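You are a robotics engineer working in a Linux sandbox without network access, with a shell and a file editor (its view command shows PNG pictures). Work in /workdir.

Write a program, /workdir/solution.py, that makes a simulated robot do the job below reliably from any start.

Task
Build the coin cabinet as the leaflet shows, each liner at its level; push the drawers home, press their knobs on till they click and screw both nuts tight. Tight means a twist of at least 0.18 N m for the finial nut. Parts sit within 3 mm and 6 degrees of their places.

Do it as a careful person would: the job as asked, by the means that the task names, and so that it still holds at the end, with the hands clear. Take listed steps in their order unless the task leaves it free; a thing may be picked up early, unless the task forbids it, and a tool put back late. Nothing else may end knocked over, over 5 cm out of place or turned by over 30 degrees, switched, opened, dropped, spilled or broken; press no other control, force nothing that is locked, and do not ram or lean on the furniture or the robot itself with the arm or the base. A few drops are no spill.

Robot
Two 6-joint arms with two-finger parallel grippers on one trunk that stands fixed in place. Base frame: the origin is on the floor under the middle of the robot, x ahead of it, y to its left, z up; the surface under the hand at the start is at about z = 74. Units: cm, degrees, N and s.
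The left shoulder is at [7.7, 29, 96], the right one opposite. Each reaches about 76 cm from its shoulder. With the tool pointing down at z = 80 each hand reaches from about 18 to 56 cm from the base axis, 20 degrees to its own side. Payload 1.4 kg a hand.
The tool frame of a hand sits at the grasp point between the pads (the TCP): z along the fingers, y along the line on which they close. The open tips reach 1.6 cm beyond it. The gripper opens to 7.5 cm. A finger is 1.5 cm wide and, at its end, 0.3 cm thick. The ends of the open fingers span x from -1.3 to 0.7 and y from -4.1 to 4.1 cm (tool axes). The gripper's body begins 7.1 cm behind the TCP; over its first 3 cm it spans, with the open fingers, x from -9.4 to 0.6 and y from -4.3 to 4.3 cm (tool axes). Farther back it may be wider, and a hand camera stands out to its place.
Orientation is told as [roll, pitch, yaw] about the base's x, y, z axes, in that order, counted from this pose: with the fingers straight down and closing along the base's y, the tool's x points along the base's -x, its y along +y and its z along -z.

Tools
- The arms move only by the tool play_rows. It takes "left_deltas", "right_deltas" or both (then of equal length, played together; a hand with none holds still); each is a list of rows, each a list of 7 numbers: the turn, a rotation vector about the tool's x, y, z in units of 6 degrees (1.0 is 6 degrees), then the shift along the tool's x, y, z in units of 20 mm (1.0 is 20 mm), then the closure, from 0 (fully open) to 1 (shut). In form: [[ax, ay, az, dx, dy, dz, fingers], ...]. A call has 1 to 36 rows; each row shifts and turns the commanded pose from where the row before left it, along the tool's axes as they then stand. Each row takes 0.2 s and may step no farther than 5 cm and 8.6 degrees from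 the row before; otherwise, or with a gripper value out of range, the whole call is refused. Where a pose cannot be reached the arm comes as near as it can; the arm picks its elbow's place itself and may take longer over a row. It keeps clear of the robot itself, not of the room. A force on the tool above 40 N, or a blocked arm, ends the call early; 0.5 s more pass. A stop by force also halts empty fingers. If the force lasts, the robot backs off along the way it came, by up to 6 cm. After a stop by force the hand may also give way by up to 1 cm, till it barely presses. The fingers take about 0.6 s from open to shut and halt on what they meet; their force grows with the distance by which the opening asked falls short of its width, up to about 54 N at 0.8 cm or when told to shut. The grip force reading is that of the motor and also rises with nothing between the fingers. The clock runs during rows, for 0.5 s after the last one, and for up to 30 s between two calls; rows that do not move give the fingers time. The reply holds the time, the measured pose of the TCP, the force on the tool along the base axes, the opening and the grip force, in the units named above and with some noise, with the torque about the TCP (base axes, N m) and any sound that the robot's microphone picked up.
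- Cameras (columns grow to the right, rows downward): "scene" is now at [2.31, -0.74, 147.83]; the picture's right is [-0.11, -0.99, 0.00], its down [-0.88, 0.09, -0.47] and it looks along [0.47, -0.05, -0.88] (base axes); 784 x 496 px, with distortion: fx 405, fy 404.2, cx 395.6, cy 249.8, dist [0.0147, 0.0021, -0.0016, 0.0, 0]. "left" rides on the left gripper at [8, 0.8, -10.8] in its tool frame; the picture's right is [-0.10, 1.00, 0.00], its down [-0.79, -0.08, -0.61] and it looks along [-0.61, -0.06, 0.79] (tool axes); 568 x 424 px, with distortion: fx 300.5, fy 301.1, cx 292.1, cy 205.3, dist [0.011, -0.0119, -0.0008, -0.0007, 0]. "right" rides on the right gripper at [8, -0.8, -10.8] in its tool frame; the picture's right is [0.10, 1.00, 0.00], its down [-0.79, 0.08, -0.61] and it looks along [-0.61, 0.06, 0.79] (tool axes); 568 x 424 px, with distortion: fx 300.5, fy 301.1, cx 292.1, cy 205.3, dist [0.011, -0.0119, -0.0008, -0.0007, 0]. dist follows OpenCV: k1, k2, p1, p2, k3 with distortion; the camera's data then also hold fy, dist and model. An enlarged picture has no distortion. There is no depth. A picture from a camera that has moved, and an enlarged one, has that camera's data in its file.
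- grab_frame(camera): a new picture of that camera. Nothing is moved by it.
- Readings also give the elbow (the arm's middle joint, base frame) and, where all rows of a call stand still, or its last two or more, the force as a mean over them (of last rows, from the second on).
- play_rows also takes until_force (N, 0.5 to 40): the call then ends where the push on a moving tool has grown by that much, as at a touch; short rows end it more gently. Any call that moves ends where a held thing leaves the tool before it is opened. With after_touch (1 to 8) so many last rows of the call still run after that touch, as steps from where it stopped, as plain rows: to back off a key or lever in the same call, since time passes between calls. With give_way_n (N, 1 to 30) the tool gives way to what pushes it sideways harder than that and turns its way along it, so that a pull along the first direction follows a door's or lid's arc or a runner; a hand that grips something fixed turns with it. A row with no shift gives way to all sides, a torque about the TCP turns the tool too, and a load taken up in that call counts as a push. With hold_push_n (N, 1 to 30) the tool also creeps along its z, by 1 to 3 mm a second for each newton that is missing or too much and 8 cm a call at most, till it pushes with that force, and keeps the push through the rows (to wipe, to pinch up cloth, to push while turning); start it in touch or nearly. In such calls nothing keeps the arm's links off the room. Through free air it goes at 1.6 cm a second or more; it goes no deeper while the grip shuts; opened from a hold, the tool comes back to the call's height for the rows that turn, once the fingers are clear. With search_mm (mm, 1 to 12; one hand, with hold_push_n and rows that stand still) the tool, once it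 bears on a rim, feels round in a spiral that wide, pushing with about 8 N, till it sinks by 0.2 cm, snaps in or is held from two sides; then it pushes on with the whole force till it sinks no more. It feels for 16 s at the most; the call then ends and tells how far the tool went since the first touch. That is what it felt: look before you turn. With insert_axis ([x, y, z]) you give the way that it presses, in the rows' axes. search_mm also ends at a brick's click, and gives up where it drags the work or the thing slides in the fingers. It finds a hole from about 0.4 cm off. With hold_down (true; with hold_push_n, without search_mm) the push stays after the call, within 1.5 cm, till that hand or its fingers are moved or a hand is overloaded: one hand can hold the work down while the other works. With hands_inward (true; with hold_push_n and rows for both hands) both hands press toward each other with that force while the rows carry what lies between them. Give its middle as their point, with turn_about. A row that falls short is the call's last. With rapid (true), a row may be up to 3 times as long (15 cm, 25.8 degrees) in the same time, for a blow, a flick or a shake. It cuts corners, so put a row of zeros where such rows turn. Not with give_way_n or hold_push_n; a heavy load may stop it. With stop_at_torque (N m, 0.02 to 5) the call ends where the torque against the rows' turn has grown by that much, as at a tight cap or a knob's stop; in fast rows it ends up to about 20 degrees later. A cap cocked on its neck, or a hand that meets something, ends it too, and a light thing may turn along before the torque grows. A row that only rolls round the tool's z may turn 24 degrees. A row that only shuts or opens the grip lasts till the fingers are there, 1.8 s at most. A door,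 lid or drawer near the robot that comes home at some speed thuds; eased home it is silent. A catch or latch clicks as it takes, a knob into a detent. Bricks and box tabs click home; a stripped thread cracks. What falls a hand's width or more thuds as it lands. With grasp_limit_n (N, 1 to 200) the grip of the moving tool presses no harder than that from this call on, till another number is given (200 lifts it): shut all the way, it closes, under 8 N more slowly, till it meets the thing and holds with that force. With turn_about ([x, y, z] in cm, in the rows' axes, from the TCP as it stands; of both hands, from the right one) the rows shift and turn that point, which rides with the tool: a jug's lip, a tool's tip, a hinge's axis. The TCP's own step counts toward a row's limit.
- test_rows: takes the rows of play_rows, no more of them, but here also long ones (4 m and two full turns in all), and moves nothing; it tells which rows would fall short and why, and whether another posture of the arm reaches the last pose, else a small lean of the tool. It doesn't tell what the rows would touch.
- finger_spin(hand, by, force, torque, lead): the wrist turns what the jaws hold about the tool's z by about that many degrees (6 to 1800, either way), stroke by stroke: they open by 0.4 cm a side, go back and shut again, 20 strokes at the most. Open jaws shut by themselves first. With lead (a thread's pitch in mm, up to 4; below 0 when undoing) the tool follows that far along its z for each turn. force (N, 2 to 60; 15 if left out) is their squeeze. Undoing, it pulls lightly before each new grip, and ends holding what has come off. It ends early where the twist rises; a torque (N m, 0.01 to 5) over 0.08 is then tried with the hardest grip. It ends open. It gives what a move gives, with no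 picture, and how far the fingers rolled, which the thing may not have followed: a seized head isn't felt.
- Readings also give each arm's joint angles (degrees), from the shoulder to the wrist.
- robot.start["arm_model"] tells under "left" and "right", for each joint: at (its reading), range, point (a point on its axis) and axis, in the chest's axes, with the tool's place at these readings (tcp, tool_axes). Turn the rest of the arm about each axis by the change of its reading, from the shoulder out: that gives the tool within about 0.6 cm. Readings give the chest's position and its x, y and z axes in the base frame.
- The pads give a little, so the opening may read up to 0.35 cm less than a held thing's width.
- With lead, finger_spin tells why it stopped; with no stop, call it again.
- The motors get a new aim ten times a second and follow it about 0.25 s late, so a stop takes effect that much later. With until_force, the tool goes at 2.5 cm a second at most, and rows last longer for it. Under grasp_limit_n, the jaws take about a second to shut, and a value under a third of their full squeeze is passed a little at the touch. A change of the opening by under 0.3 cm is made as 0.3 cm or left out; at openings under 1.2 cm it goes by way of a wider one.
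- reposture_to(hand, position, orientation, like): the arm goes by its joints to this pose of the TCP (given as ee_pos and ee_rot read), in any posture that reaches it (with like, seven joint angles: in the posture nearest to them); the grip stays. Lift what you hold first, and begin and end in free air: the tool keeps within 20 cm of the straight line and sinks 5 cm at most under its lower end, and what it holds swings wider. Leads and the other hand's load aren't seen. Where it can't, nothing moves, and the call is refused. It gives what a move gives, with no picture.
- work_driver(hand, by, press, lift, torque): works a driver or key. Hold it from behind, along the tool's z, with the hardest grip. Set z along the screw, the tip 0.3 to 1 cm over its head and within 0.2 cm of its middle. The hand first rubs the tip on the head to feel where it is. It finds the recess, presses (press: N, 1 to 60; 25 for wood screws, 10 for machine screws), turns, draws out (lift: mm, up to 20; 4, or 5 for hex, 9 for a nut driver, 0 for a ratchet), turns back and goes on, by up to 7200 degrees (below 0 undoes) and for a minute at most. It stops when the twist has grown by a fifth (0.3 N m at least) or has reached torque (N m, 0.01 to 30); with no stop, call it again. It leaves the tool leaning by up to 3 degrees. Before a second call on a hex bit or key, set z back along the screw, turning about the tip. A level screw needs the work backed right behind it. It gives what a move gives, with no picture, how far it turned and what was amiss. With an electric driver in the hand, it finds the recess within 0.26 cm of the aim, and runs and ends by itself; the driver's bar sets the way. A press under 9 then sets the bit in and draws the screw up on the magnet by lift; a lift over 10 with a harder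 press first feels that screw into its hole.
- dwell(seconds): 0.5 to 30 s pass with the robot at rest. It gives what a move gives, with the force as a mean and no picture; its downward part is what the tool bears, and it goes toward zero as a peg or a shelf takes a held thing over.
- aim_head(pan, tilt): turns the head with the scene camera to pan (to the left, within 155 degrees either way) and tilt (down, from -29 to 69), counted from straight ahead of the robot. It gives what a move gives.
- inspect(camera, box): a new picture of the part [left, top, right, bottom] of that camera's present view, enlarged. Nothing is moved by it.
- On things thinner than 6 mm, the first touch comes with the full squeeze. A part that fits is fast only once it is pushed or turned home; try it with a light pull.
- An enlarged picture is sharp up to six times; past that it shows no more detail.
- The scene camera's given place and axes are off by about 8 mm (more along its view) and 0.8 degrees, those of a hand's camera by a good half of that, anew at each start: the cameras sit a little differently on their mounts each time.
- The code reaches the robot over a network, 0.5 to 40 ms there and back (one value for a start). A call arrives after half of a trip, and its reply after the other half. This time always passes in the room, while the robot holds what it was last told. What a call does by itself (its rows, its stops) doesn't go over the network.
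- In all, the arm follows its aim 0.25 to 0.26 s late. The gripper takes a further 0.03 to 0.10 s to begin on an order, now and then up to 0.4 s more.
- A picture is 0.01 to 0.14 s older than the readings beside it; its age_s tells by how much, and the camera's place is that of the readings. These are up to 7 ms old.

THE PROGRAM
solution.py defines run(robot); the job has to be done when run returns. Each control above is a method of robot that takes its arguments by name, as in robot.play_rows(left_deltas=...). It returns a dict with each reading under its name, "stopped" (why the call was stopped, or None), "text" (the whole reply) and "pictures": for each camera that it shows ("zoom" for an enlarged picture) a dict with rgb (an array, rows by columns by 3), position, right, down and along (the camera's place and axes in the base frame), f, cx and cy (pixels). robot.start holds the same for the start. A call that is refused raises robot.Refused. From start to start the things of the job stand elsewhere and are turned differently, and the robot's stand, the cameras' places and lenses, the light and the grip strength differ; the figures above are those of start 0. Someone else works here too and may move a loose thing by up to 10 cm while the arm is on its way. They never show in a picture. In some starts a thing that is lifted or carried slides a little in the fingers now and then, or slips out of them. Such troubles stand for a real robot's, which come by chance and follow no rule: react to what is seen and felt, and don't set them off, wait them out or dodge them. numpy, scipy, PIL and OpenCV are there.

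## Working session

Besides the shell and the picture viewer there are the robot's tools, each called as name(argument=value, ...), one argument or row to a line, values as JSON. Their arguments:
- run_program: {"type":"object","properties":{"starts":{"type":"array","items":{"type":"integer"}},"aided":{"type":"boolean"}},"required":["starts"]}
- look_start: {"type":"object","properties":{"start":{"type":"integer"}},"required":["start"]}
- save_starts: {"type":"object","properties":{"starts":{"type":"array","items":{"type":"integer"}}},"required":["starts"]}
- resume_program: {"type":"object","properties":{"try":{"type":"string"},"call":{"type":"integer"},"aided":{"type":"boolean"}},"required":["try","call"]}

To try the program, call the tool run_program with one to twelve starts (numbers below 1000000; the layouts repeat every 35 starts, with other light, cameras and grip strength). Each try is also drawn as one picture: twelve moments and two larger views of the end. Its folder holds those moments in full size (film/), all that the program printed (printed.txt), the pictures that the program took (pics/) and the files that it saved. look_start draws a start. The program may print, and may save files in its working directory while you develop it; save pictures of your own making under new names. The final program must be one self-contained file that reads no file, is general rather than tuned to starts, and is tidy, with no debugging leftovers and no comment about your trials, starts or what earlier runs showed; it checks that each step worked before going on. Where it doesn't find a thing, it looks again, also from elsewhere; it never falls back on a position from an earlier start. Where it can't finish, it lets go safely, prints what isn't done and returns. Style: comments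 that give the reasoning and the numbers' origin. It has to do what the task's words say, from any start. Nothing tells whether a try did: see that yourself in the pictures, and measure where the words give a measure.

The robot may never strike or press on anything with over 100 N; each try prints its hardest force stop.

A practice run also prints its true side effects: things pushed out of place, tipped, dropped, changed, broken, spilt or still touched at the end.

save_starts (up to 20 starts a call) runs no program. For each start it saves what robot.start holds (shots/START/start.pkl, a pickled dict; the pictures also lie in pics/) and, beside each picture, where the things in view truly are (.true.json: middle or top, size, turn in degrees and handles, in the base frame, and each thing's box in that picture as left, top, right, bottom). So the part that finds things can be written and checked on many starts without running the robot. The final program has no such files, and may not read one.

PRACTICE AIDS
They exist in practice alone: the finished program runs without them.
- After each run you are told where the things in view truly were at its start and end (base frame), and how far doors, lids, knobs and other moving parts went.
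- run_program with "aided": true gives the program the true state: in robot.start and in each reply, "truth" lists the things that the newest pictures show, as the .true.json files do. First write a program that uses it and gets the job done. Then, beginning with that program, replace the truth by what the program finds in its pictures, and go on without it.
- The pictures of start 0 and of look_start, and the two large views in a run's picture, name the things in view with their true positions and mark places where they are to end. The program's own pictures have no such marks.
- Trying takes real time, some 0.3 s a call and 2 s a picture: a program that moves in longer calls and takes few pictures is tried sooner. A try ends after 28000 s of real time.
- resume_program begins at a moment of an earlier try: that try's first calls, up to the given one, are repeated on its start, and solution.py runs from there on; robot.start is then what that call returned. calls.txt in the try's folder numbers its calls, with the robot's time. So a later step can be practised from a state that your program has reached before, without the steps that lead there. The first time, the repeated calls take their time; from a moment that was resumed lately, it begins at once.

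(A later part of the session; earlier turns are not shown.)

```bash
cd /workdir; cat src/f_plan* src/g_arm*
```

```text
# ---------------------------------------------------------------------------
# Keeping clear: the arm is a cloud of balls (x, y, z, radius), the room a set of boxes.
# The hand's sizes come from the data sheet and from its outline in the head's camera.
# ---------------------------------------------------------------------------
FULL_OPENING, FINGERTIP = 7.5, 1.6
# A finger is a wedge with a flat inner face. Per z of the tool: x from, x to, thickness.
FINGER = np.array([(-6.5, -9.4, 1.0, 2.7), (-5, -9.2, 0.9, 2.4), (-4, -6.2, 0.85, 2.0), (-3, -4.6, 0.8, 1.5),
                   (-1.5, -3.2, 0.72, 0.9), (0, -2.1, 0.68, 0.55), (FINGERTIP, -0.8, 0.65, 0.3)])
TRAVEL_MARGIN = 1.3     # cm; the soft arm trails its path by up to a centimetre
JOINT_REACH = np.array([0.75, 0.75, 0.65, 0.4, 0.3, 0.2])    # cm that a degree of each joint moves the hand


def finger_balls():
    balls = []
    for z in 1.45 - np.cumsum(np.r_[0, np.linspace(0.3, 0.8, 14)]):
        lo, hi, thickness = (np.interp(z, FINGER[:, 0], FINGER[:, k]) for k in (1, 2, 3))
        r = thickness / 2
        balls += [(x, r, z, r) for x in spaced(lo + r, hi - r, max(0.5, 1.5 * r))]
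        if r > 0.4:
            balls += [(x, thickness - 0.2, z, 0.2) for x in (lo + 0.2, hi - 0.2)]
    return np.array(balls)


def palm_balls():
    rail = [(x, y, -7.5, 1.25) for x in spaced(-8.5, 0.2, 1.5) for y in spaced(-3.6, 3.6, 1.5)]
    motor = [(-4.4, 0, z, 3.1) for z in (-10.5, -12.5, -14.5)] + [(-8.2, y, -9.6, 1.7) for y in both(0.7)]
    camera = [(x, 0, -12.3, 1.9) for x in (0, 2.2, 4.4, 6.6)] + [(9.0, y, -12.1, 2.1) for y in both(0.8)]
    return np.array(rail + motor + camera)


FINGER_BALLS, PALM_BALLS = finger_balls(), palm_balls()
# The links' balls as weights on the skeleton's points, and their radii with a margin.
LINK_WEIGHTS = np.vstack([np.linspace(a, b, n + 1)[1:] for a, b, n in zip(np.eye(6), np.eye(6)[1:], (6, 2, 7, 2, 1))])
LINK_RADII = np.repeat([4.8, 5.4, 4.6, 4.2, 4.0], (4, 4, 7, 2, 1))
# The robot's own parts: the plate that carries the arms, the head's mast and the arms' feet. The robot cuts
# a move short where these balls round the hand would meet them; the sizes are those that test_rows tells.
PLATE, MAST = ((-25, 16.5), both(43.6), (79, 86.5)), ((-10, 9), both(9), (60, 155))
TRUNK = Body('trunk', slab(*PLATE))
for spans in (MAST, ((-1, 13), (23, 37), (86, 103)), ((-1, 13), (-37, -23), (86, 103))):
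    TRUNK.shape.solid(*spans)
GUARD_BALLS = np.array([(x, k * y, z, r) for k in both(1) for x, y, z, r in (
    (0, 3.6, 1.8, 1.2), (-1.1, 3.4, -2, 2.6), (-0.6, 5.1, -5.5, 2.2), (-7.2, 4.1, -6.6, 3.2), (-4.5, 0, -11.8, 2.8), (8.4, 0, -12, 2.1))])


def hand_balls(opening):
    finger = FINGER_BALLS + (0, opening / 2, 0, 0)
    return np.vstack([finger, finger * (1, -1, 1, 1), PALM_BALLS])


def skin(body, frame):
    """Points on the faces of the body's boxes, as balls in the given frame."""
    points = []
    for lo, hi in zip(body.shape.lo, body.shape.hi):
        grid = np.stack(np.meshgrid(*[spaced(a, b, 1.2) for a, b in zip(lo, hi)]), -1).reshape(-1, 3)
        points.append(grid[((grid == lo) | (grid == hi)).any(1)])
    points = at(inv(frame) @ body.world, np.vstack(points))
    return np.c_[points, np.zeros(len(points))]


def placed(balls, T):
    """The balls' centres at each of the poses, as (poses, balls, 3)."""
    return balls[:, :3] @ np.swapaxes(T[:, :3, :3], 1, 2) + T[:, None, :3, 3]


def clearance(centres, radii, bodies, cap=TRAVEL_MARGIN):
    """For each set of centres, the least gap between its balls and the bodies, up to cap."""
    points, radius = centres.reshape(-1, 3), np.tile(radii, len(centres))
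    low, high = np.ascontiguousarray(points.T) - radius - cap, np.ascontiguousarray(points.T) + radius + cap
    lowest, highest = low.min(1), high.max(1)
    gaps = np.full(len(points), cap)
    for body in bodies:
        T = body.world
        box = at(T, body.shape.corners)
        lo, hi = box.min(0), box.max(0)
        if np.all(lowest < hi) and np.all(highest > lo):
            near = np.flatnonzero(np.all(low < hi[:, None], 0) & np.all(high > lo[:, None], 0))
            if len(near):
                distance = box_distance(at(inv(T), points[near]), body.shape.lo, body.shape.hi).min(1)
                gaps[near] = np.minimum(gaps[near], distance - radius[near])
    return gaps.reshape(centres.shape[:2]).min(1)


class Limb:
    """An arm's geometry, with what the cameras have shown about the errors of its readings.

    The errors are a twist of the arm's base (cm, radians), a fixed offset of each joint and a
    second offset of each that changes as the arm moves (degrees). Postures are readings.
    """
    DRIFT = np.array([0.08, 0.12, 0.12, 0.35, 0.35, 0.35])

    def __init__(self, side):
        self.side, self.base = side, np.array([6.0, 30.0 * side, 96.0])
        self.errors = np.zeros(18)
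        self.doubt = block_diag(spread((1.2, 1.2, 0.6), 0.8), np.diag(np.r_[[0.5] * 3, [2.5] * 3, self.DRIFT] ** 2))
        self.q, self.opening, self.other = np.zeros(6), FULL_OPENING, None
        # After mishaps: how much more room the trunk is given (cm), and the postures in which they came about.
        self.shyness, self.taboos = 0.0, []

    def mounting(self, errors):
        return nudged(pose(self.base), errors[:6]) @ pose(-self.base)

    def forward(self, q, errors=None):
        """The skeleton's points and the tool's pose as they truly are at the readings q."""
        errors = self.errors if errors is None else errors
        joints, T = skeleton(q + errors[6:12] + errors[12:], self.base)
        return at(self.mounting(errors), joints), self.mounting(errors) @ T

    def backward(self, T):
        return posture(inv(self.mounting(self.errors)) @ T, self.base, self.errors[6:12] + self.errors[12:])

    def balls(self):
        """The whole arm where it is now, without the small balls of the fingers' upper corners."""
        joints, T = self.forward(self.q)
        hand = hand_balls(self.opening)
        hand = hand[hand[:, 3] != 0.2]
        return np.vstack([at(T, hand[:, :3]), LINK_WEIGHTS @ joints]), np.r_[hand[:, 3], LINK_RADII]

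    def room(self, q, bodies, opening, cargo=None, wary=True):
        """The clearance at each posture from the bodies and, if wary, from the other arm."""
        joints, T = self.forward(q)
        hand = hand_balls(opening) if cargo is None else np.vstack([hand_balls(opening), cargo])
        centres, radii = np.hstack([placed(hand, T), LINK_WEIGHTS @ joints]), np.r_[hand[:, 3], LINK_RADII]
        # The wrist is bulkier sideways than its balls, which matters only beside the wall.
        room = np.min([clearance(centres, radii, bodies), clearance(placed(GUARD_BALLS, T), GUARD_BALLS[:, 3] + self.shyness, [TRUNK]),
                       clearance(LINK_WEIGHTS @ joints, LINK_RADII + 2.5, [b for b in bodies if b.name == 'wall'])], 0)
        if wary:
            theirs, sizes = self.other.balls()
            reach = radii + sizes.max() + TRAVEL_MARGIN
            i, j = np.nonzero(np.all((centres > theirs.min(0) - reach[:, None]) & (centres < theirs.max(0) + reach[:, None]), 2))
            if len(i):
                np.minimum.at(room, i, (cdist(centres[i, j], theirs) - sizes).min(1) - radii[j] - 0.7)
        return room

    def unlucky(self, q):
        """How much each posture is like those in which the present step has failed, 1 for each that it equals."""
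        return sum(np.exp(-np.sum(((q - taboo) / (10, 10, 10, 20, 20, 20)) ** 2, -1)) for taboo in self.taboos) + 0 * q[..., 0]

    def route(self, goal, bodies, opening, cargo=None, upright=None):
        """Postures that lead from here to the goal through free air, or None.

        upright is a direction in the tool's frame that has to stay within 25 degrees of straight up.
        """
        ends = np.array([self.q, goal])
        end_places, end_room = self.forward(ends)[1][:, :3, 3], self.room(ends, bodies, opening, cargo)

        def free(q):
            T = self.forward(q)[1]
            # The full margin is asked for only away from the two ends, which may be tight.
            need = np.minimum((end_room + slope * cdist(T[:, :3, 3], end_places)).min(1), margin) - 0.05
            level = upright is None or (T[:, 2, :3] @ upright > math.cos(math.radians(25)))
            return (self.room(q, bodies, opening, cargo) >= need) & level

        def advance(a, b):
            """The farthest posture on the way from a to b that can be come to, and whether it is b."""
            q = spaced(a * JOINT_REACH, b * JOINT_REACH, 0.8) / JOINT_REACH
            for i in range(1, len(q), 12):
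                good = free(q[i:i + 12])
                if not good.all():
                    return q[max(0, i + good.argmin() - 3)], False
            return b, True

        def grow(tree, target):
            """A tree is a list of ways from its root; the one that ends nearest to the target is carried on."""
            way = tree[cdist([target * JOINT_REACH], [w[-1] * JOINT_REACH for w in tree]).argmin()]
            end, arrived = advance(way[-1], target)
            if np.abs(end - way[-1]).max() > 0.1:
                tree += [way + [(way[-1] + end) / 2], way + [(way[-1] + end) / 2, end]]
                way = tree[-1]
            return way, arrived

        def sample(scatter):
            """A posture near the straight way, with the hand drawn back and raised."""
            while True:
                q = ends[0] + np.clip(rng.uniform(-0.3, 1.3), 0, 1) * (ends[1] - ends[0]) + scatter * rng.normal(size=6)
                T = self.forward(q)[1]
                if upright is not None:
                    T[:3, :3] = shortest_turn(T[:3, :3] @ upright, EZ) @ T[:3, :3]
                inward = unit((self.base - T[:3, 3]) * (1, 1, 0))
                q, slack = self.backward(shifted(T, rng.random(3) ** 2 @ [22 * EZ, -10 * T[:3, 2], 15 * inward]))
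                if slack > 2 or rng.random() < 0.02:
                    return np.clip(q, JOINT_LOW + 2, JOINT_HIGH - 2)

        slope, margin = 0.2, TRAVEL_MARGIN
        if advance(*ends)[1]:
            return ends
        # Two trees grow from the ends, by turns toward a random posture and toward each other.
        rng, trees = np.random.default_rng(0), [[[q]] for q in ends]
        for i in range(600):
            if i == 80:
                slope, margin = 0.05, 0.7 * TRAVEL_MARGIN
            mine = grow(trees[i % 2], sample(min(i / 6, 25)))[0]
            theirs, met = grow(trees[1 - i % 2], mine[-1])
            if met:
                rest, way = (mine + theirs[::-1])[::1 - 2 * (i % 2)], [ends[0]]
                while len(rest) > 1:
                    rest = rest[next(k for k in range(len(rest) - 1, 0, -1) if k == 1 or advance(rest[0], rest[k])[1]):]
                    way.append(rest[0])
                return np.array(way)
        return None
# ---------------------------------------------------------------------------
# Driving an arm
# ---------------------------------------------------------------------------
TIPS = ((0, 0, FINGERTIP), (0, 0, -2), (-2, 0, 0))      # points that span the pads


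class Trouble(Exception):
    """Something did not go as planned; the step may be tried again."""


class Link:
    """The robot's controls, with a record of the sounds in all replies, since a click may come while a picture is taken."""

    def __init__(self, robot):
        self.robot, self.heard = robot, ''

    def call(self, control, **arguments):
        reply = getattr(self.robot, control)(**arguments)
        self.heard += str(reply.get('heard', ''))
        return reply

    def picture(self, camera):
        return self.call('grab_frame', camera=camera)['pictures'][camera]

    def enlarged(self, camera, view, points):
        """A new view of that part of the camera's view in which the points lie."""
        pixels = np.clip(view.project(np.asarray(points))[0], 0, view.size)
        middle, span = (pixels.max(0) + pixels.min(0)) / 2, np.ptp(pixels, axis=0)
        # Enlarging stays sharp up to six times.
        half = view.size * np.clip((span / view.size).max() + 0.02, 1 / 6, 1) / 2
        middle = np.clip(middle, half, view.size - half)
        box = [int(c) for c in (*(middle - half), *(middle + half))]
        return View(self.call('inspect', camera=camera, box=box)['pictures']['zoom'], view.camera)


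def finger_outline():
    """The edges of the open fingers that the hand's own camera sees against the room."""
    s = Shape()
    s.step = 0.1
    inner = [(-3.933, 0, -3), (-2.987, 0, -1.5), (-2.06, 0, 0), (-0.652, 0, 1.6), (0.519, 0, 1.6)]
    outer = [(0.519 + 0.046 * (FINGERTIP - z), y, z) for z, y in
             ((1.6, 0.203), (0.3, 0.412), (-1, 0.557), (-2.3, 0.981), (-3.6, 1.481), (-4.9, 1.949))]
    for hand, chain in itertools.product(both(1), (inner, outer)):
        points = (np.array(chain) + (0, 3.805, 0)) * (1, hand, 1)
            s.edge(a, b)
    return s


def read_pose(reply, name):
    R = Rotation.from_euler('xyz', reply[name + '_ee_rot'], degrees=True).as_matrix()
    return pose(reply[name + '_ee_pos'], R @ np.diag([-1.0, 1, -1]))


class Arm(Limb):
    # N m for each degree by which a joint is held off its aim, from pressing on the table.
    STIFFNESS = np.array([5.0, 6.0, 5.0, 0.5, 0.32, 0.19])

    def __init__(self, link, start, name, side):
        super().__init__(side)
        self.link, self.name, self.closure = link, name, 0.0
        self.held, self.grip = None, None
        self.tool = Body(name + ' hand')
        self.q = self.aim = posture(read_pose(start, name), self.base)[0]
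        self.read(start)
        # The camera's true place on the hand shows in where it sees the fingers.
        picture = start['pictures'][name]
        self.camera = Body(name + ' camera', None, inv(read_pose(start, name)) @ camera_pose(picture),
                           spread(0.5, 0.5), self.tool)
        dark = np.clip(picture['rgb'].max(2, keepdims=True), 55, 120).repeat(3, 2)
        fit([View({**picture, 'rgb': dark}, self.camera)], [Body('fingers', finger_outline(), parent=self.tool)],
            [self.camera], [])

    def read(self, reply):
        q = posture(read_pose(reply, self.name), self.base)[0]
        kept = np.r_[np.ones(12), np.full(6, math.exp(-np.abs(q - self.q) @ JOINT_REACH / 40))]
        self.errors = self.errors * kept
        self.doubt = self.doubt * np.outer(kept, kept) + np.diag((1 - kept ** 2) * np.r_[np.zeros(12), self.DRIFT ** 2])
        self.q, self.opening = q, reply[self.name + '_opening']
        self.force = np.array(reply.get(self.name + '_mean force', reply[self.name + '_wrist_force']))
        self.torque = np.array(reply[self.name + '_torque'])
        self.tool.T = self.forward(q)[1]

    def expect(self):
        """Make ready for a fit: how unsure the hand's pose is. Returns its slopes by the errors."""
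        T = self.tool.T = self.forward(self.q)[1]
        J = np.array([gap(self.forward(self.q, self.errors + 1e-4 * e)[1], T) for e in np.eye(18)]).T / 1e-4
        self.doubt[12:, 12:] += np.diag((0.25 * self.DRIFT) ** 2)
        self.tool.cov = J @ self.doubt @ J.T
        return J

    def learn(self, J):
        """Carry the pose that a fit found for the hand over into the errors (a Kalman step)."""
        gain = self.doubt @ J.T @ np.linalg.inv(self.tool.cov)
        self.errors = self.errors + gain @ gap(self.tool.T, self.forward(self.q)[1])
        self.doubt = self.doubt - gain @ (self.tool.cov - self.tool.found_cov) @ gain.T
        self.tool.T = self.forward(self.q)[1]

    def view(self, points=None):
        """A picture from the hand's camera, enlarged round the points if there are any."""
        if points is None:
            view = self.wide = View(self.link.picture(self.name), self.camera)
        else:
            view = self.link.enlarged(self.name, self.wide, points)
        solids = [corners((-9.4, -4.5, -8.5), (1.1, 4.5, -6.5))]
        for hand, pair in itertools.product(both(1), zip(FINGER, FINGER[1:])):
            solids.append([(x, hand * (self.opening / 2 + y), z) for z, lo, hi, t in pair for x in (lo, hi) for y in (0, t)])
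        for solid in solids:
            view.cover(at(self.tool.T, solid))
        view.usable = cv2.erode(view.usable, np.ones((5, 5)))
        view.cover_balls(*self.other.balls())
        return view

    def rows(self, aims):
        T = skeleton(np.vstack([self.aim, aims]), self.base)[1]
        steps = [inv(A) @ B for A, B in zip(T, T[1:])]
        self.aim = np.array(aims[-1])
        return [[float(v) for v in (*np.degrees(rotvec(D)) / 6, *D[:3, 3] / 2, self.closure)] for D in steps]

    def holds(self):
        """Whether the fingers are still as far apart as the held part is wide; the pads give by up to 0.35 cm."""
        return self.held is not None and self.opening > max(self.grip.width - 0.4, self.grip.width / 3)

    def heed(self, reply):
        """Take in the readings after a move. Returns why it was stopped, if it was."""
        self.read(reply)
        self.other.read(reply)
        # A row that is out of reach also ends the call.
        stopped = reply['stopped'] or next((f'fell short in {why}' for key, why in reply.items() if 'out of reach' in key), None)
        if stopped:
            self.aim = self.q
            self.shyness += 0.5 * ("robot's body" in stopped)
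        return stopped

    def play(self, aims, **options):
        """Run through the aims, one a row. A stop is trouble, unless the held part has only shifted in the fingers."""
        while len(aims):
            rows = {self.name + '_deltas': self.rows(aims[:36])}
            stopped, done = self.heed(self.link.call('play_rows', **rows, **options)), 36
            if stopped:
                row = re.search(r'row (\d+).*left the tool', stopped)
                if not (row and self.holds()):
                    raise Trouble(f'the {self.name} arm {stopped}')
                done = int(row[1])
            aims = np.vstack([self.paced([aims[done - 1]], 6), *aims[done:]]) if stopped else aims[done:]

    def twist(self, way, torque):
        """Turn through the postures, one a row, from where the hand is. Returns whether the torque grew by so much."""
        self.aim = way[0]
        stopped = self.heed(self.link.call('play_rows', **{self.name + '_deltas': self.rows(way[1:])}, stop_at_torque=torque))
        if stopped and 'torque' not in stopped:
            raise Trouble(f'the {self.name} arm {stopped}')
        return bool(stopped)

    def paced(self, way, speed, start=None):
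        """Aims, one a row, that run from the present aim through the postures at speed (cm/s)."""
        way = np.vstack([self.aim if start is None else start, way])
        fine = np.vstack([way[:1]] + [np.linspace(a, b, 2 + int(np.abs(b - a).max()))[1:] for a, b in zip(way, way[1:])])
        T = skeleton(fine, self.base)[1]
        shift = np.linalg.norm(np.diff(T[:, :3, 3], axis=0), axis=1)
        angle = np.degrees(Rotation.from_matrix(T[1:, :3, :3] @ np.swapaxes(T[:-1, :3, :3], 1, 2)).magnitude())
        # A row lasts 0.2 s and may turn by 8.6 degrees. The first and last rows are shorter.
        clock = np.r_[0, np.cumsum(np.maximum(shift / (0.2 * speed), angle / min(8, speed)) + 1e-9)]
        for n in itertools.count(1):
            share = np.minimum(1, np.minimum(np.arange(1, n + 1), np.arange(n, 0, -1)) / 2.5)
            if share.sum() >= clock[-1]:
                times = np.cumsum(share) * clock[-1] / share.sum()
                return np.array([np.interp(times, clock, joint) for joint in fine.T]).T

    def follow(self, way, speed=18):
        """Run through the postures in free air, slowing down at each so as not to cut its corner."""
        # At rest in free air a joint stays within its friction of the aim; if not, the aim is misjudged.
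        if np.any(np.abs(self.aim - self.q) > (0.7, 0.9, 0.9, 1.5, 1.5, 1.5)):
            self.aim = self.q
        aims = np.vstack([self.aim] + [self.paced([b], speed, a) for a, b in zip([self.aim, *way], way)])
        try:
            self.play(aims[1:])
        except Trouble:
            # The way that it came is known to be free.
            k = (np.abs(aims - self.q) @ JOINT_REACH).argmin()
            if k > 1 and (self.holds() or not self.held):
                self.play(self.paced(aims[max(k - 4, 0):k - 1][::-1], 6))
            raise

    def relax(self):
        """Take the aim back to where the arm is, so that it presses on nothing."""
        self.play(self.paced([self.q], 6))

    def reach(self, poses):
        q, slack = self.backward(np.array(poses))
        if np.min(slack) < -1:
            raise Trouble(f'the {self.name} arm cannot reach there')
        return q

    def slide(self, T, speed=6):
        """Go straight to the pose, keeping the lag by which the arm now trails its aim."""
        self.play(self.paced(self.reach(line(self.tool.T, T)) + self.aim - self.q, speed))

    def miss(self, T, points):
        """How far the worst of the points (in the tool's frame) lies from where T would put it."""
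        return np.linalg.norm(at(T, points) - at(self.tool.T, points), axis=1).max()

    def settle(self, T, points=TIPS, within=0.07, tries=6):
        """Creep onto the pose. The joints stick and slip by a millimetre, so this takes a few goes."""
        if self.miss(T, points) > 5:
            raise Trouble(f'the {self.name} hand is far from where it should be')
        if self.miss(T, points) > 0.5:
            self.slide(T)
        for _ in range(tries):
            if self.miss(T, points) < within:
                break
            self.play(self.paced([self.aim + 0.7 * (self.reach(T) - self.q)], 6))

    def lead(self, force, point):
        """By how much the aim has to lead for the hand to exert the force (N) at a point."""
        T, local = self.tool.T, at(inv(self.tool.T), point)
        moves = (at_many(self.forward(self.q + 1e-3 * np.eye(6))[1], local) - at(T, local)) / math.radians(1e-3)
        return moves @ force / 100 / self.STIFFNESS

    def softness(self, direction, point):
        """By how many cm the point gives way for each newton along the direction."""
        ahead = self.forward(self.q + self.lead(direction, point))[1]
        return (at(ahead @ inv(self.tool.T), point) - point) @ direction

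    def open_to(self, opening, **options):
        self.closure = float(np.clip(1 - opening / FULL_OPENING, 0, 1))
        self.play([self.aim], **options)


def at_many(T, point):
    return T[:, :3, :3] @ point + T[:, :3, 3]
```

```bash
cd /workdir; sed -n 258,345p src/j_hands*; dev/l 052_start70 930 1000 | cut -c1-220
```

```text
    def spots(self, part, barred=()):
        """Free, level places between and on the trays where the part can wait, clear of the barred bodies."""
        frame, stops, lo, hi = self.between, [], *part.shape.bounds
        # A flat part may jut a little over the table's edge; a round one keeps away from it.
        edge = TABLE_FRONT + (2.5 if isinstance(part.shape, Turned) else -2)
        for x, y in itertools.product((-18, *range(-16, 17, 4)), range(-56, 41, 4)):
            point = at(frame, (x, y, 0))
            level = self.level_at(point)
            for yaw, tilt in itertools.product(range(0, 360, 30), {'knob': [90], 'nut': [0, 90, 122]}.get(part.kind, [0])):
                T = tilted(part.kind, *point[:2], level, yaw, tilt) if tilt else \
                    flat_pose(*point[:2], level, yaw) @ pose(-(lo + hi) / 2 * (1, 1, 0))
                outline = at(T, corners(lo - 0.7, hi + 0.7))
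                if all(self.level_at(c) == level for c in outline[::2]) and at(inv(frame), outline)[:, 0].min() > edge:
                    stops.append(Stop(T, 1.5 * EZ, 0.01 * abs(y) + tilt / 200 * (part.kind == 'nut'), np.eye(4)))
        balls = skin(part, part.world)
        others = [b for b in self.obstacles(part) if b not in (self.fixtures['table'], *self.trays.values())]
        centres = placed(balls, np.array([s.T for s in stops]))
        room = clearance(centres, balls[:, 3], others + self.holders + list(barred))
        # Open places are tried first, since the hand needs far more room than the part.
        for stop, space in zip(stops, clearance(centres.mean(1, keepdims=True), np.zeros(1), others, 12.0)):
            stop.cost += 0.05 * (12 - space)
        return [s for s, r in zip(stops, room) if r > 1.0]

    def set_aside(self, part, spots):
        move = self.plan(part, spots, list) if spots else None
        if move is None:
            raise Trouble(f'there is no place to set the {part.name} aside')
        self.take(part, move)
        self.set_down(move.arm, move.end)

    def best_stop(self, arm, stops):
        """The stop that the arm serves best with the grip that it has, or None."""
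        grip = Grip(inv(arm.held.T), arm.grip.width, 0, arm.grip.back, arm.grip.firm)
        score = ease(arm, stops, [grip], self.obstacles(arm.tool))[:, 0]
        return stops[score.argmax()] if np.isfinite(score.max()) else None

    def plan(self, part, ends, spots):
        return best_move(self.arms, self.grips[part.kind], pick_stops(part), ends, self.obstacles(part), spots)

    def set_down(self, arm, spot):
        self.put(arm, Seat(lambda: spot.T, out=spot.T[2, :3]), Stop(spot.T, spot.out, twin=spot.twin, short=0), None)

    def fetch(self, part, seat):
        """Get the part into a hand that can take it to the seat. Returns that arm and its stop there."""
        for _ in range(4):
            arm, spot = next((a for a in self.arms if a.held is part), None), None
            ends = seat.stops(part.kind)
            if arm is None:
                move = self.plan(part, ends, lambda: self.spots(part))
                if move is None and isinstance(part.shape, Turned):
                    # The head alone may misjudge how it lies; and one that has tumbled may need more carries to get the right way up.
                    if self.watch(self.nearest(part.middle), part.middle, [part]):
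                        self.see_loose(self.nearest(part.middle), part)
                    move = self.plan(part, self.spots(part), list)
                if move is None and part.kind == 'knob':
                    stop = pick_stops(part)[0]
                    move = Move(*best_grip(self.arms, [stop], squeezes(), self.obstacles(part)), stop, None, 0)
                if move is None:
                    raise Trouble(f'no hand can bring the {part.name} to its place')
                self.take(part, move)
                arm, spot = move.arm, None if move.end in ends else move.end
            if spot is None:
                end = self.best_stop(arm, seat.stops(part.kind))
                if end is not None:
                    return arm, end
                spot = self.best_stop(arm, self.spots(part))
                if spot is None:
                    raise Trouble(f'there is no place to change the grip on the {part.name}')
            self.set_down(arm, spot)
        raise Trouble(f'no grip on the {part.name} suits its place')

    def watch(self, arm, point, subjects=(), postures=(), distances=(7, 11, 16), outward=EZ):
        """Bring the free hand's camera to where it sees the point from another side than the head does.

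        The subjects should show round the point, from its outward side, and the other arm needs room at each of its postures.
        """
        turns = [rot(EZ, azimuth) @ rot(EY, 90 + dip) @ rot(EZ, roll)
                 for azimuth in range(-120, 121, 15) for dip in (10, 30, 50, 70) for roll in range(0, 360, 45)]
        # These places in the tool's frame show in the free half of the picture, well beyond the fingertips.
        T = np.array([pose(point, R) @ pose((0.45 * (d - 7), 0, -d)) for R in turns for d in distances])
        q, slack = arm.backward(T)
        eyes = at_many(T, arm.camera.T[:3, 3])
        sine = np.linalg.norm(np.cross(unit(point - eyes), unit(point - self.head.T[:3, 3])), axis=1)
        score = sine - 0.02 * np.linalg.norm(point - eyes, axis=1) - 0.0005 * np.abs(q - arm.q).sum(1) - 0.5 * arm.unlucky(q)
        score -= 0.8 * np.clip(0.3 - unit(eyes - point) @ outward, 0, 1)
        order = [k for k in np.argsort(-score) if slack[k] > 8 and sine[k] > 0.5][:400]
        worker, here = arm.other, arm.other.q
        for worker.q in [*postures, here]:
940  look #95 c956 True [0.86, 0.84, 0.86] right [-0.17 0.16 -0.01 -0.08 0.14 0.47] left [ 0.03 -0.04 0.01 -0.05 0.02 -0.05] 
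944   pin: depth 0.59 astray 0.20 drawer out -0.16
945 TROUBLE knob 1 row 1 steps farther than a row can; nothing moved Traceback (most recent call last):
946   File "solution.py", line 3189, in attempt
948     ~~~~^^
949   File "solution.py", line 3119, in <lambda>
951                                             ~~~~~~~~~~~~~^^^
952   File "solution.py", line 2940, in fit_knob
953     self.fit_part(knob, seat, drawer, finish)
954     ~~~~~~~~~~~~~^^^^^^^^^^^^^^^^^^^^^^^^^^^^
955   File "solution.py", line 2834, in fit_part
956     self.put(arm, seat, stop, host, finish or self.looks_home)
957     ~~~~~~~~^^^^^^^^^^^^^^^^^^^^^^^^^^^^^^^^^^^^^^^^^^^^^^^^^^
958   File "solution.py", line 2603, in put
959     if self.feed_in(arm, seat, stop) and (finish is None or finish(arms, seat, stop)):
960                                                             ~~~~~~^^^^^^^^^^^^^^^^^^
961   File "solution.py", line 2927, in finish
962     self.wiggle(arm, seat, stop.twin, radius)
963     ~~~~~~~~~~~^^^^^^^^^^^^^^^^^^^^^^^^^^^^^^
964   File "solution.py", line 2534, in wiggle
965     arm.play(arm.reach(poses) + push)
966     ~~~~~~~~^^^^^^^^^^^^^^^^^^^^^^^^^
967   File "solution.py", line 1317, in play
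968     stopped, done = self.heed(self.link.call('play_rows', **rows, **options)), 36
969                               ~~~~~~~~~~~~~~^^^^^^^^^^^^^^^^^^^^^^^^^^^^^^^^
970   File "solution.py", line 1196, in call
971     reply = getattr(self.robot, control)(**arguments)
972   File "solution.py", line 41, in call
973     out = f(**k); s.calls += 1
975     return self._answer()
976            ~~~~~~~~~~~~^^
979 Refused: row 1 steps farther than a row can; nothing moved
980 
```

```bash
cd /workdir; W=190 dev/l 052_start70 890 945; echo ......; W=190 dev/l 052_start70 980 1165
```

```text
892  look #90 c901 True [0.87, 0.47, 0.85] left [-0.11 -0.14 -0.14 -0.08 0.25 -0.51] 
897  pushed [ 0.14 -0.01 0.03 -0.02 -0.26 -0.13] [-2.5 -0.9 0.7]
898  look #91 c910 True [0.86, 0.85, 0.86] left [-0.05 -0.05 -0.13 0.04 0.11 -0.14] 
903 push home 0.0012303593436087112
904 === CHECKPOINT knob 1 call 910 real 1607 t 1151.8
905 cabinet 0.8819703505565433 3.9966876467563766
906 choose {0: (-6.727407130902871), 1: (-6.981073569513353), 2: (-0.5671121595654957)}
907 TAKE knob 3 right score -0.6 tcp [0.89 0. 2.4 ] z [-0.57 0. -0.82] x [-0.82 0. 0.57] to (array([38.86, -0.8 , 76.91]), -117)
910  look #92 c916 True [0.93] right [ 0.09 0.11 -0.04 0.43 -0.17 0.01] 
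912   reversed? [84.99999999999999, 76.99999999999999]
913  at grip, miss [ 0.01 -0.05 -0. -0.17 -0.28 0.11] opening 3.60
915 PUT knob 3 right [38.86 -0.8 76.91] 0
917  watch left from [-5.92 22.07 4.61] sine 0.95 [(0.25), (0.56), (0.44)]
919  look #93 c929 True [0.86, 0.57, 0.79] right [-0.18 0.2 -0.18 0.12 0.42 0.41] left [ 0.08 -0.02 -0.17 0.23 -0.16 0.14] 
923   line up: miss 0.96 [-0.74 0.11 -0.58 0.3 0.2 -0.16]
924  look #94 c938 True [0.88, 0.88, 0.88] right [ 0.01 -0.04 -0.01 -0. 0.03 -0.06] left [-0.05 0.01 -0.01 -0.08 -0.01 -0.12] 
928   line up: miss 0.17 [ 0.1 0.08 0.08 -0.18 -1.18 -0.27]
940  look #95 c956 True [0.86, 0.84, 0.86] right [-0.17 0.16 -0.01 -0.08 0.14 0.47] left [ 0.03 -0.04 0.01 -0.05 0.02 -0.05] 
944   pin: depth 0.59 astray 0.20 drawer out -0.16
945 TROUBLE knob 1 row 1 steps farther than a row can; nothing moved Traceback (most recent call last):
......
980 
1095 choose {}
1096 PUT knob 3 right [28.01 -0.79 74.9 ] 0
1098  look #96 c978 True [0.56, 0.54, 0.43] right [ 0.08 -0.03 -0. -0.11 -0.09 -0.28] 
1100   line up: miss 0.27 [-0.07 0.14 0.18 -0.93 -0.17 -0.96]
1113  look #97 c996 True [0.67, 0.31, 0.73] right [-0.3 -0.14 -0.11 -0.24 0.99 -0.15] 
1115  placed knob 3 True off 1.03 [-0.1 0.06 -1.02 1.81 -1.64 0.2 ]
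1116 TAKE knob 3 right score -6.1 tcp [1.02 0. 2.12] z [-0.71 0. -0.71] x [-0.71 0. 0.71] to (array([44.74, 18.73, 75.7 ]), 30)
1118  look #98 c1001 False [0.7, 0.71, 0.7] right [ 0.07 0.02 0.02 0.02 -0.26 0.09] 
1120  look #99 c1001 True [0.53, 0.58, 0.56] right [-0. 0.02 0.01 0.05 -0.2 0.22] | 29 63 45 79 69 54
1159 TROUBLE knob 1 the knob 3 is not where or as it was 
```

```bash
cd /workdir; A=1 W=210 dev/l 052_start70 926 944; echo ...;  A=1 W=210 dev/l 052_start70 1085 1122; echo ....; W=190 dev/l 052_start70 1159 1530
```

```text
926       drawer 1 [ 0.01 -0.11 -0. -0.02 0.04 -0.13] 0.98/115 0.99/88 0.89/80 0.95/174 0.00/0 
927       knob 3 [ 0.01 -0. -0.03 0.14 -0.92 0.1 ] 0.91/21 1.00/59 0.88/21 0.91/80 0.00/0 | 85 84 88 81 74 74 75
928   line up: miss 0.17 [ 0.1 0.08 0.08 -0.18 -1.18 -0.27]
929    step 0.29 -> 1.06 astray 0.15 [ 0.15 -0.01 -0. -0.15 -0.2 -0.05] lag [ 0. 0.3 -0.7 0.6 0.4 -0. ] F [-1.3 -2.2 1.3]
930    step 0.14 -> 0.94 astray 0.05 [ 0.05 0.02 -0. 0.03 0.21 -0.02] lag [ 0.1 0.4 -0.6 0.3 0.1 -0. ] F [-0.7 0.3 1.2]
931    step 0.20 -> 0.77 astray 0.10 [ 0.02 -0.1 0. -0.02 0.2 0.16] lag [ 0.1 0.4 -0.7 0.2 0.1 -0. ] F [-0.9 -2.7 1.8]
932    step 0.20 -> 0.50 astray 0.05 [0.05 0.03 0. 0.03 0.21 0.04] lag [ 0.2 0.4 -0.5 0.1 -0.1 0.1] F [-2.2 -2.3 0.7]
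933    step 0.17 -> 0.40 astray 0.10 [ 0.01 -0.09 -0. 0.12 0.39 0.37] lag [ 0.2 0.5 -0.5 -0.3 -0.2 0.2] F [-2.9 -0.8 2.2]
934    step 0.14 -> 0.36 astray 0.14 [-0.02 -0.13 -0. 0.3 0.48 0.62] lag [ 0.1 0.5 -0.5 -0.7 -0.3 0.4] F [-6.2 -1.8 4.8]
935    step 0.08 -> 0.34 astray 0.16 [-0.03 -0.14 -0. 0.3 0.48 0.62] lag [ 0. 0.6 -0.6 -0.7 -0.3 0.3] F [-6.6 -2.1 5.6]
936    step 0.13 -> 0.32 astray 0.18 [-0.06 -0.15 -0. 0.51 0.65 1.02] lag [-0.1 0.5 -0.4 -1.2 -0.3 0.4] F [-8.4 -3. 5.6]
937    step 0.20 -> 0.28 astray 0.25 [-0.15 -0.16 -0. 0.57 0.83 1.22] lag [-0.3 0.4 -0.3 -1.6 -0.4 0.2] F [-9.9 -2.3 7.1]
938    step 0.20 -> 0.26 astray 0.39 [-0.3 -0.18 0. 0.8 1.42 1.41] lag [-0.3 0.4 -0.3 -2.1 -0.9 0.1] F [-10. -1.7 6.4]
939    step 0.20 -> 0.21 astray 0.54 [-0.45 -0.2 -0. 1. 1.91 1.53] lag [-0.3 0.4 -0.3 -2.4 -1.3 0.1] F [-12.8 -2.1 6.8]
940  look #95 c956 True [0.86, 0.84, 0.86] right [-0.17 0.16 -0.01 -0.08 0.14 0.47] left [ 0.03 -0.04 0.01 -0.05 0.02 -0.05] 
941       plinth [ 0.08 -0.05 0. 0. 0. 0.02] 0.70/190 0.53/81 0.78/189 0.80/159 0.86/38 
942       drawer 1 [ 0.02 0. -0. -0.02 -0.07 0.1 ] 0.98/100 1.00/95 0.84/62 0.95/134 0.00/0 
943       knob 3 [ -0.16 0.01 -0.24 0.21 -12.68 0.22] 1.00/23 1.00/61 1.00/16 0.91/49 0.00/0 | 81 85 90 78 81 84 77 86 72 76
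944   pin: depth 0.59 astray 0.20 drawer out -0.16
...
1085    spot plinth [49.5 -2.16 74.01] -4 0.55 371 False
1086    spot plinth [52.38 -2.26 74.03] -5 0.48 322 False
1087    spot plinth [52.03 0.64 74.23] -36 0.41 261 False
1088    spot plinth [57.96 -1. 74.95] -7 0.39 250 False
1089    spot plinth [53.62 -2. 73.6 ] -1 0.45 296 False
1090    spot plinth [56.32 8.88 74.29] -14 0.4 247 False
1091    spot plinth [59.74 10.94 74.12] -4 0.41 254 False
1092    spot plinth [53.78 6.76 74.12] 26 0.37 229 False
1093    spot nut 1 [ 72. -40.86 74.02] 3 0.23 9 False
1094    spot nut 1 [ 74.34 -39.54 74.01] 3 0.2 11 False
1095 choose {}
1096 PUT knob 3 right [28.01 -0.79 74.9 ] 0
1097 travel right 1 legs to [28.06 -2.74 77.75] [ 43. 21. 138. -10. 31. -42.] lag [-0.17 -0.03 0.01 0.11 0.39 -0.35]
1098  look #96 c978 True [0.56, 0.54, 0.43] right [ 0.08 -0.03 -0. -0.11 -0.09 -0.28] 
1099       knob 3 [-0.02 0.19 0.24 0.22 0.61 0.25] 0.74/23 0.62/50 0.00/0 | 18 67 22 29 48 47 84
1100   line up: miss 0.27 [-0.07 0.14 0.18 -0.93 -0.17 -0.96]
1101    step 0.25 -> 1.15 astray 0.15 [ 0. 0.12 0.08 -0.23 0.66 -0.1 ] lag [-0.2 -0. 0. -0.4 0.5 -0.2] F [-1.4 -0.8 1.9]
1102    step 0.25 -> 0.86 astray 0.06 [ 0. 0.03 0.05 -0.08 -0.03 -0.32] lag [ 0. -0.2 0. -0.2 0.1 -0.2] F [-0.7 0.2 1.2]
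1103    step 0.25 -> 0.63 astray 0.08 [ 0. 0.08 0. -0.01 0.08 -0.38] lag [ 0. -0.2 0.2 -0.6 0. -0.3] F [-1. -1.2 1.7]
1104    step 0.25 -> 0.53 astray 0.23 [ 0. 0.18 -0.12 0.16 -0.53 -0.29] lag [-0. 0.1 -0.1 -0.2 -0.5 -0.5] F [ 1. -5.4 9.6]
1105    step 0.25 -> 0.47 astray 0.22 [ 0. 0.11 -0.18 0.2 -0.74 -0.24] lag [ 0. 0.3 -0.2 -0. -1. -0.6] F [-2.3 -5.5 12.4]
1106    step 0.25 -> 0.43 astray 0.29 [ 0. 0.09 -0.26 0.23 -0.53 -0.36] lag [-0.1 0.5 0.1 -0.5 -1.5 -0.8] F [-3.1 -4.5 11. ]
1107    step 0.25 -> 0.37 astray 0.44 [ 0. 0.07 -0.41 0.34 -1.27 0. ] lag [-0.1 0.4 -0.2 0.8 -2.2 -1. ] F [-1.2 -2.3 10.7]
1108    step 0.25 -> 0.28 astray 0.50 [ 0. 0.02 -0.47 0.55 -1.15 -0.21] lag [-0.1 0.3 0.2 1. -3. -1. ] F [-3.8 -2.4 12.3]
1109    step 0.17 -> 0.21 astray 0.61 [ 0. -0.03 -0.58 0.61 -1.46 -0.1 ] lag [-0.1 0.3 0.2 1.2 -3.2 -1. ] F [-1.8 -2.1 11.7]
1110    step 0.17 -> 0.08 astray 0.75 [ 0. -0.08 -0.71 0.61 -1.78 0.09] lag [-0.2 0.3 0.1 1.8 -3.3 -1.2] F [-1. -3. 12.7]
1111    step 0.17 -> 0.00 astray 0.89 [ 0. -0.13 -0.83 0.78 -2.09 0.19] lag [-0.1 0.2 0.2 2. -3.5 -1.1] F [-3. -1.2 12.1]
1112    step 0.17 -> -0.10 astray 0.96 [ 0. -0.13 -0.9 0.84 -2.3 0.31] lag [-0.2 0.3 0.1 2.2 -3.6 -1.1] F [-1.9 -0.3 12.9]
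1113  look #97 c996 True [0.67, 0.31, 0.73] right [-0.3 -0.14 -0.11 -0.24 0.99 -0.15] 
1114       knob 3 [-0.02 -0.17 -0.18 -1.35 -0.08 0.7 ] 0.71/27 1.00/120 0.67/38 | 25 64 28 71 48 69
1115  placed knob 3 True off 1.03 [-0.1 0.06 -1.02 1.81 -1.64 0.2 ]
1116 TAKE knob 3 right score -6.1 tcp [1.02 0. 2.12] z [-0.71 0. -0.71] x [-0.71 0. 0.71] to (array([44.74, 18.73, 75.7 ]), 30)
1117 travel right 1 legs to [28.14 -3.96 77.84] [ 39. 21. 142. -16. 36. -45.] lag [-0.09 0.03 0.04 -0.3 0.54 0.09]
1118  look #98 c1001 False [0.7, 0.71, 0.7] right [ 0.07 0.02 0.02 0.02 -0.26 0.09] 
1119       knob 3 [-0.04 -0.05 -0.04 -0.26 -0.02 1.06] 0.70/28 0.87/97 0.63/36 | 25 65 39 76 67 42
1120  look #99 c1001 True [0.53, 0.58, 0.56] right [-0. 0.02 0.01 0.05 -0.2 0.22] | 29 63 45 79 69 54
1121    spot knob 3 [27.81 0.33 74.8 ] 94 0.7 147 False
1122    spot knob 3 [28.82 -0.65 74.87] -168 0.36 92 False
....
1159 TROUBLE knob 1 the knob 3 is not where or as it was 
1280 cabinet 1.0237653415844237 5.798086380959973
1281 choose {0: (-6.234888906078655), 1: (-7.358893079670055), 2: (-6.779068054272759), 3: (-2.1436329607412565)}
1282 TAKE knob 4 right score -2.1 tcp [0.96 0. 2.26] z [-0.64 0. -0.77] x [-0.77 0. 0.64] to (array([38.71, -0.97, 76.91]), -97)
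1284  look #100 c1024 True [0.9, 0.8, 0.88] right [-0.04 -0.07 -0.05 -0.35 0.11 0.12] 
1286   reversed? [145.0, -35.000000000000014]
1287  at grip, miss [ 0.02 0.06 0. 0.02 -0.15 0.11] opening 3.60
1289 PUT knob 4 right [32.26 19.16 75.7 ] 0
1291  look #101 c1036 True [0.87, 0.78, 0.79] right [ 0.07 -0.1 -0.15 -0.26 -0.06 -0.21] 
1293   line up: miss 0.67 [ 0.01 -0.25 0.55 -1.87 0.32 -0.27]
1301  look #102 c1050 True [0.9, 0.9, 0.93] right [-0.06 -0.06 -0.07 -0.14 0.07 0.22] 
1303  placed knob 4 True off 0.34 [ 0.02 -0.33 0.02 -0.98 1.23 0.23]
1304 TAKE knob 4 right score -8.6 tcp [1.1 0. 1.83] z [-0.82 0. -0.57] x [-0.57 0. 0.82] to (array([ 35.99, -25.92, 75.7 ]), -60)
1306  look #103 c1055 True [0.89] right [ 0.16 -0.09 0.07 -0.17 -0.31 -0.19] 
1308   reversed? [116.00000000000001, -36.99999999999997]
1309  at grip, miss [-0.04 0.05 0.01 0.11 -0.03 0.05] opening 3.60
1311 PUT knob 4 right [ 35.99 -25.92 75.7 ] 0
1313  look #104 c1066 True [0.95] right [-0.02 0.27 -0.03 0.65 0.18 0.36] 
1315   line up: miss 0.68 [-0.17 0.25 0.54 1.56 0.76 0.39]
1324  look #105 c1081 True [0.75, 0.73, 0.83] right [-0.05 0.04 -0.04 0.19 0.11 -0.11] 
1326  placed knob 4 True off 0.27 [-0.19 -0.13 -0.13 0.15 -0.43 0.11]
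1327 TAKE knob 4 right score -4.1 tcp [1.1 0. 1.83] z [-0.82 0. -0.57] x [ 0.57 0. -0.82] to (array([37.75, -1.93, 76.91]), 84)
1329  look #106 c1086 True [0.92] right [ 0.16 0.03 0.23 -0.26 -0.43 0.2 ] 
1331   reversed? [150.00000000000003, -69.99999999999996]
1332  at grip, miss [ 0.09 -0.13 0.11 -0.43 -0.07 -0. ] opening 3.60
1334 PUT knob 4 right [37.76 -1.88 76.91] 0
1336  watch left from [-0.21 28.22 5.73] sine 0.98 [(0.07), (0.72), (0.46)]
1338  look #107 c1102 False [0.29, 0.38, 0.35] right [ 0.25 0. 0.18 1.25 -1.1 -1.29] left [-0.3 -0.01 -0.46 0.15 -0.5 -1.05] 
1342  look #108 c1102 False [0.39, 0.32, 0.28] right [ 0.16 0.73 0.23 0.78 -0.05 1.09] left [ 0.05 -0.12 -0.31 0.19 -0.49 -0.35] 
1346  look #109 c1102 False [0.45, 0.32, 0.49] right [ 0.36 -0.22 0.28 0.7 -0.72 -1.36] left [-0.14 0.24 -0.24 0.37 -0.35 -0.34] 
1350  look #110 c1102 False [0.4, 0.25, 0.38] right [-0.02 0.34 0.1 0.95 -0.11 -0.16] left [ 0.13 -0.13 -0.24 0.27 -0.3 -0.04] 
1354  look #111 c1102 False [0.4, 0.34, 0.3] right [-0.04 0.37 0.11 1.12 0.28 -0.24] left [ 0.12 -0.15 -0.26 0.21 -0.31 -0.03] 
1358  look #112 c1102 False [0.33, 0.28, 0.37] right [-0.02 0.29 0.15 0.68 -0.15 -0.06] left [ 0.15 -0.12 -0.24 0.49 -0.31 -0.06] 
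1362 TROUBLE knob 1 the knob 4 or its place is not seen 
1363 PUT knob 4 right [ 31.49 -20.92 75.7 ] 0
1365  look #113 c1109 True [0.91, 0.92, 0.93] right [ 0.17 -0.03 0.05 0.1 -0.56 0.16] 
1367   line up: miss 0.72 [-0.22 -0.23 0.64 0.15 -0.39 0.08]
1376  look #114 c1124 True [0.73, 0.7, 0.71] right [-0.04 -0. 0.1 -0.01 0.09 0.14] 
1378  placed knob 4 True off 0.55 [-0.26 0.36 -0.29 -0.35 -1.1 -0.26]
1499 cabinet 0.8327891237460665 5.834949818671566
1500 choose {0: (-4.382341873903539), 1: (-7.385057490920907), 2: (-6.783250153269323), 3: (-6.248303643564185)}
1501 TAKE knob 4 right score -4.4 tcp [1.1 0. 1.83] z [-0.82 0. -0.57] x [ 0.57 0. -0.82] to (array([38.91, -1.03, 76.91]), 84)
1503  look #115 c1146 True [0.95] right [ 0.02 0.01 0.14 0.22 -0.12 0.11] 
1505   reversed? [226.00000000000006, -93.00000000000006]
1506  at grip, miss [-0.07 0.02 0.08 0.23 0.44 -0.32] opening 3.60
1508 PUT knob 4 right [38.74 -0.91 76.91] 0
1510  watch left from [-5.22 22.55 2.77] sine 0.98 [(0.34), (0.8), (0.48)]
1512  look #116 c1163 True [0.46, 0.57, 0.44] right [ 0.04 0.09 -0.09 0.06 -0.08 -0.13] left [-0.08 0.01 -0.13 0.61 -0.18 -0.05] 
1516   line up: miss 2.54 [ 0.1 -1.86 1.55 -2.48 -3.12 -4.86]
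1517       REPLY play_rows stopped in row 4 (right hand): the force on the tool passed its limit at 40 N (the readings are from after the stop); the commanded pose is now the measured one {'
1518 TROUBLE knob 1 the right arm stopped in row 4 (right hand): the force on the tool passed its limit at 40 N (the readings are from after the stop); the commanded pose is now the measured
1525 choose {}
1526 TROUBLE knob 1 there is no place to change the grip on the knob 4 
```

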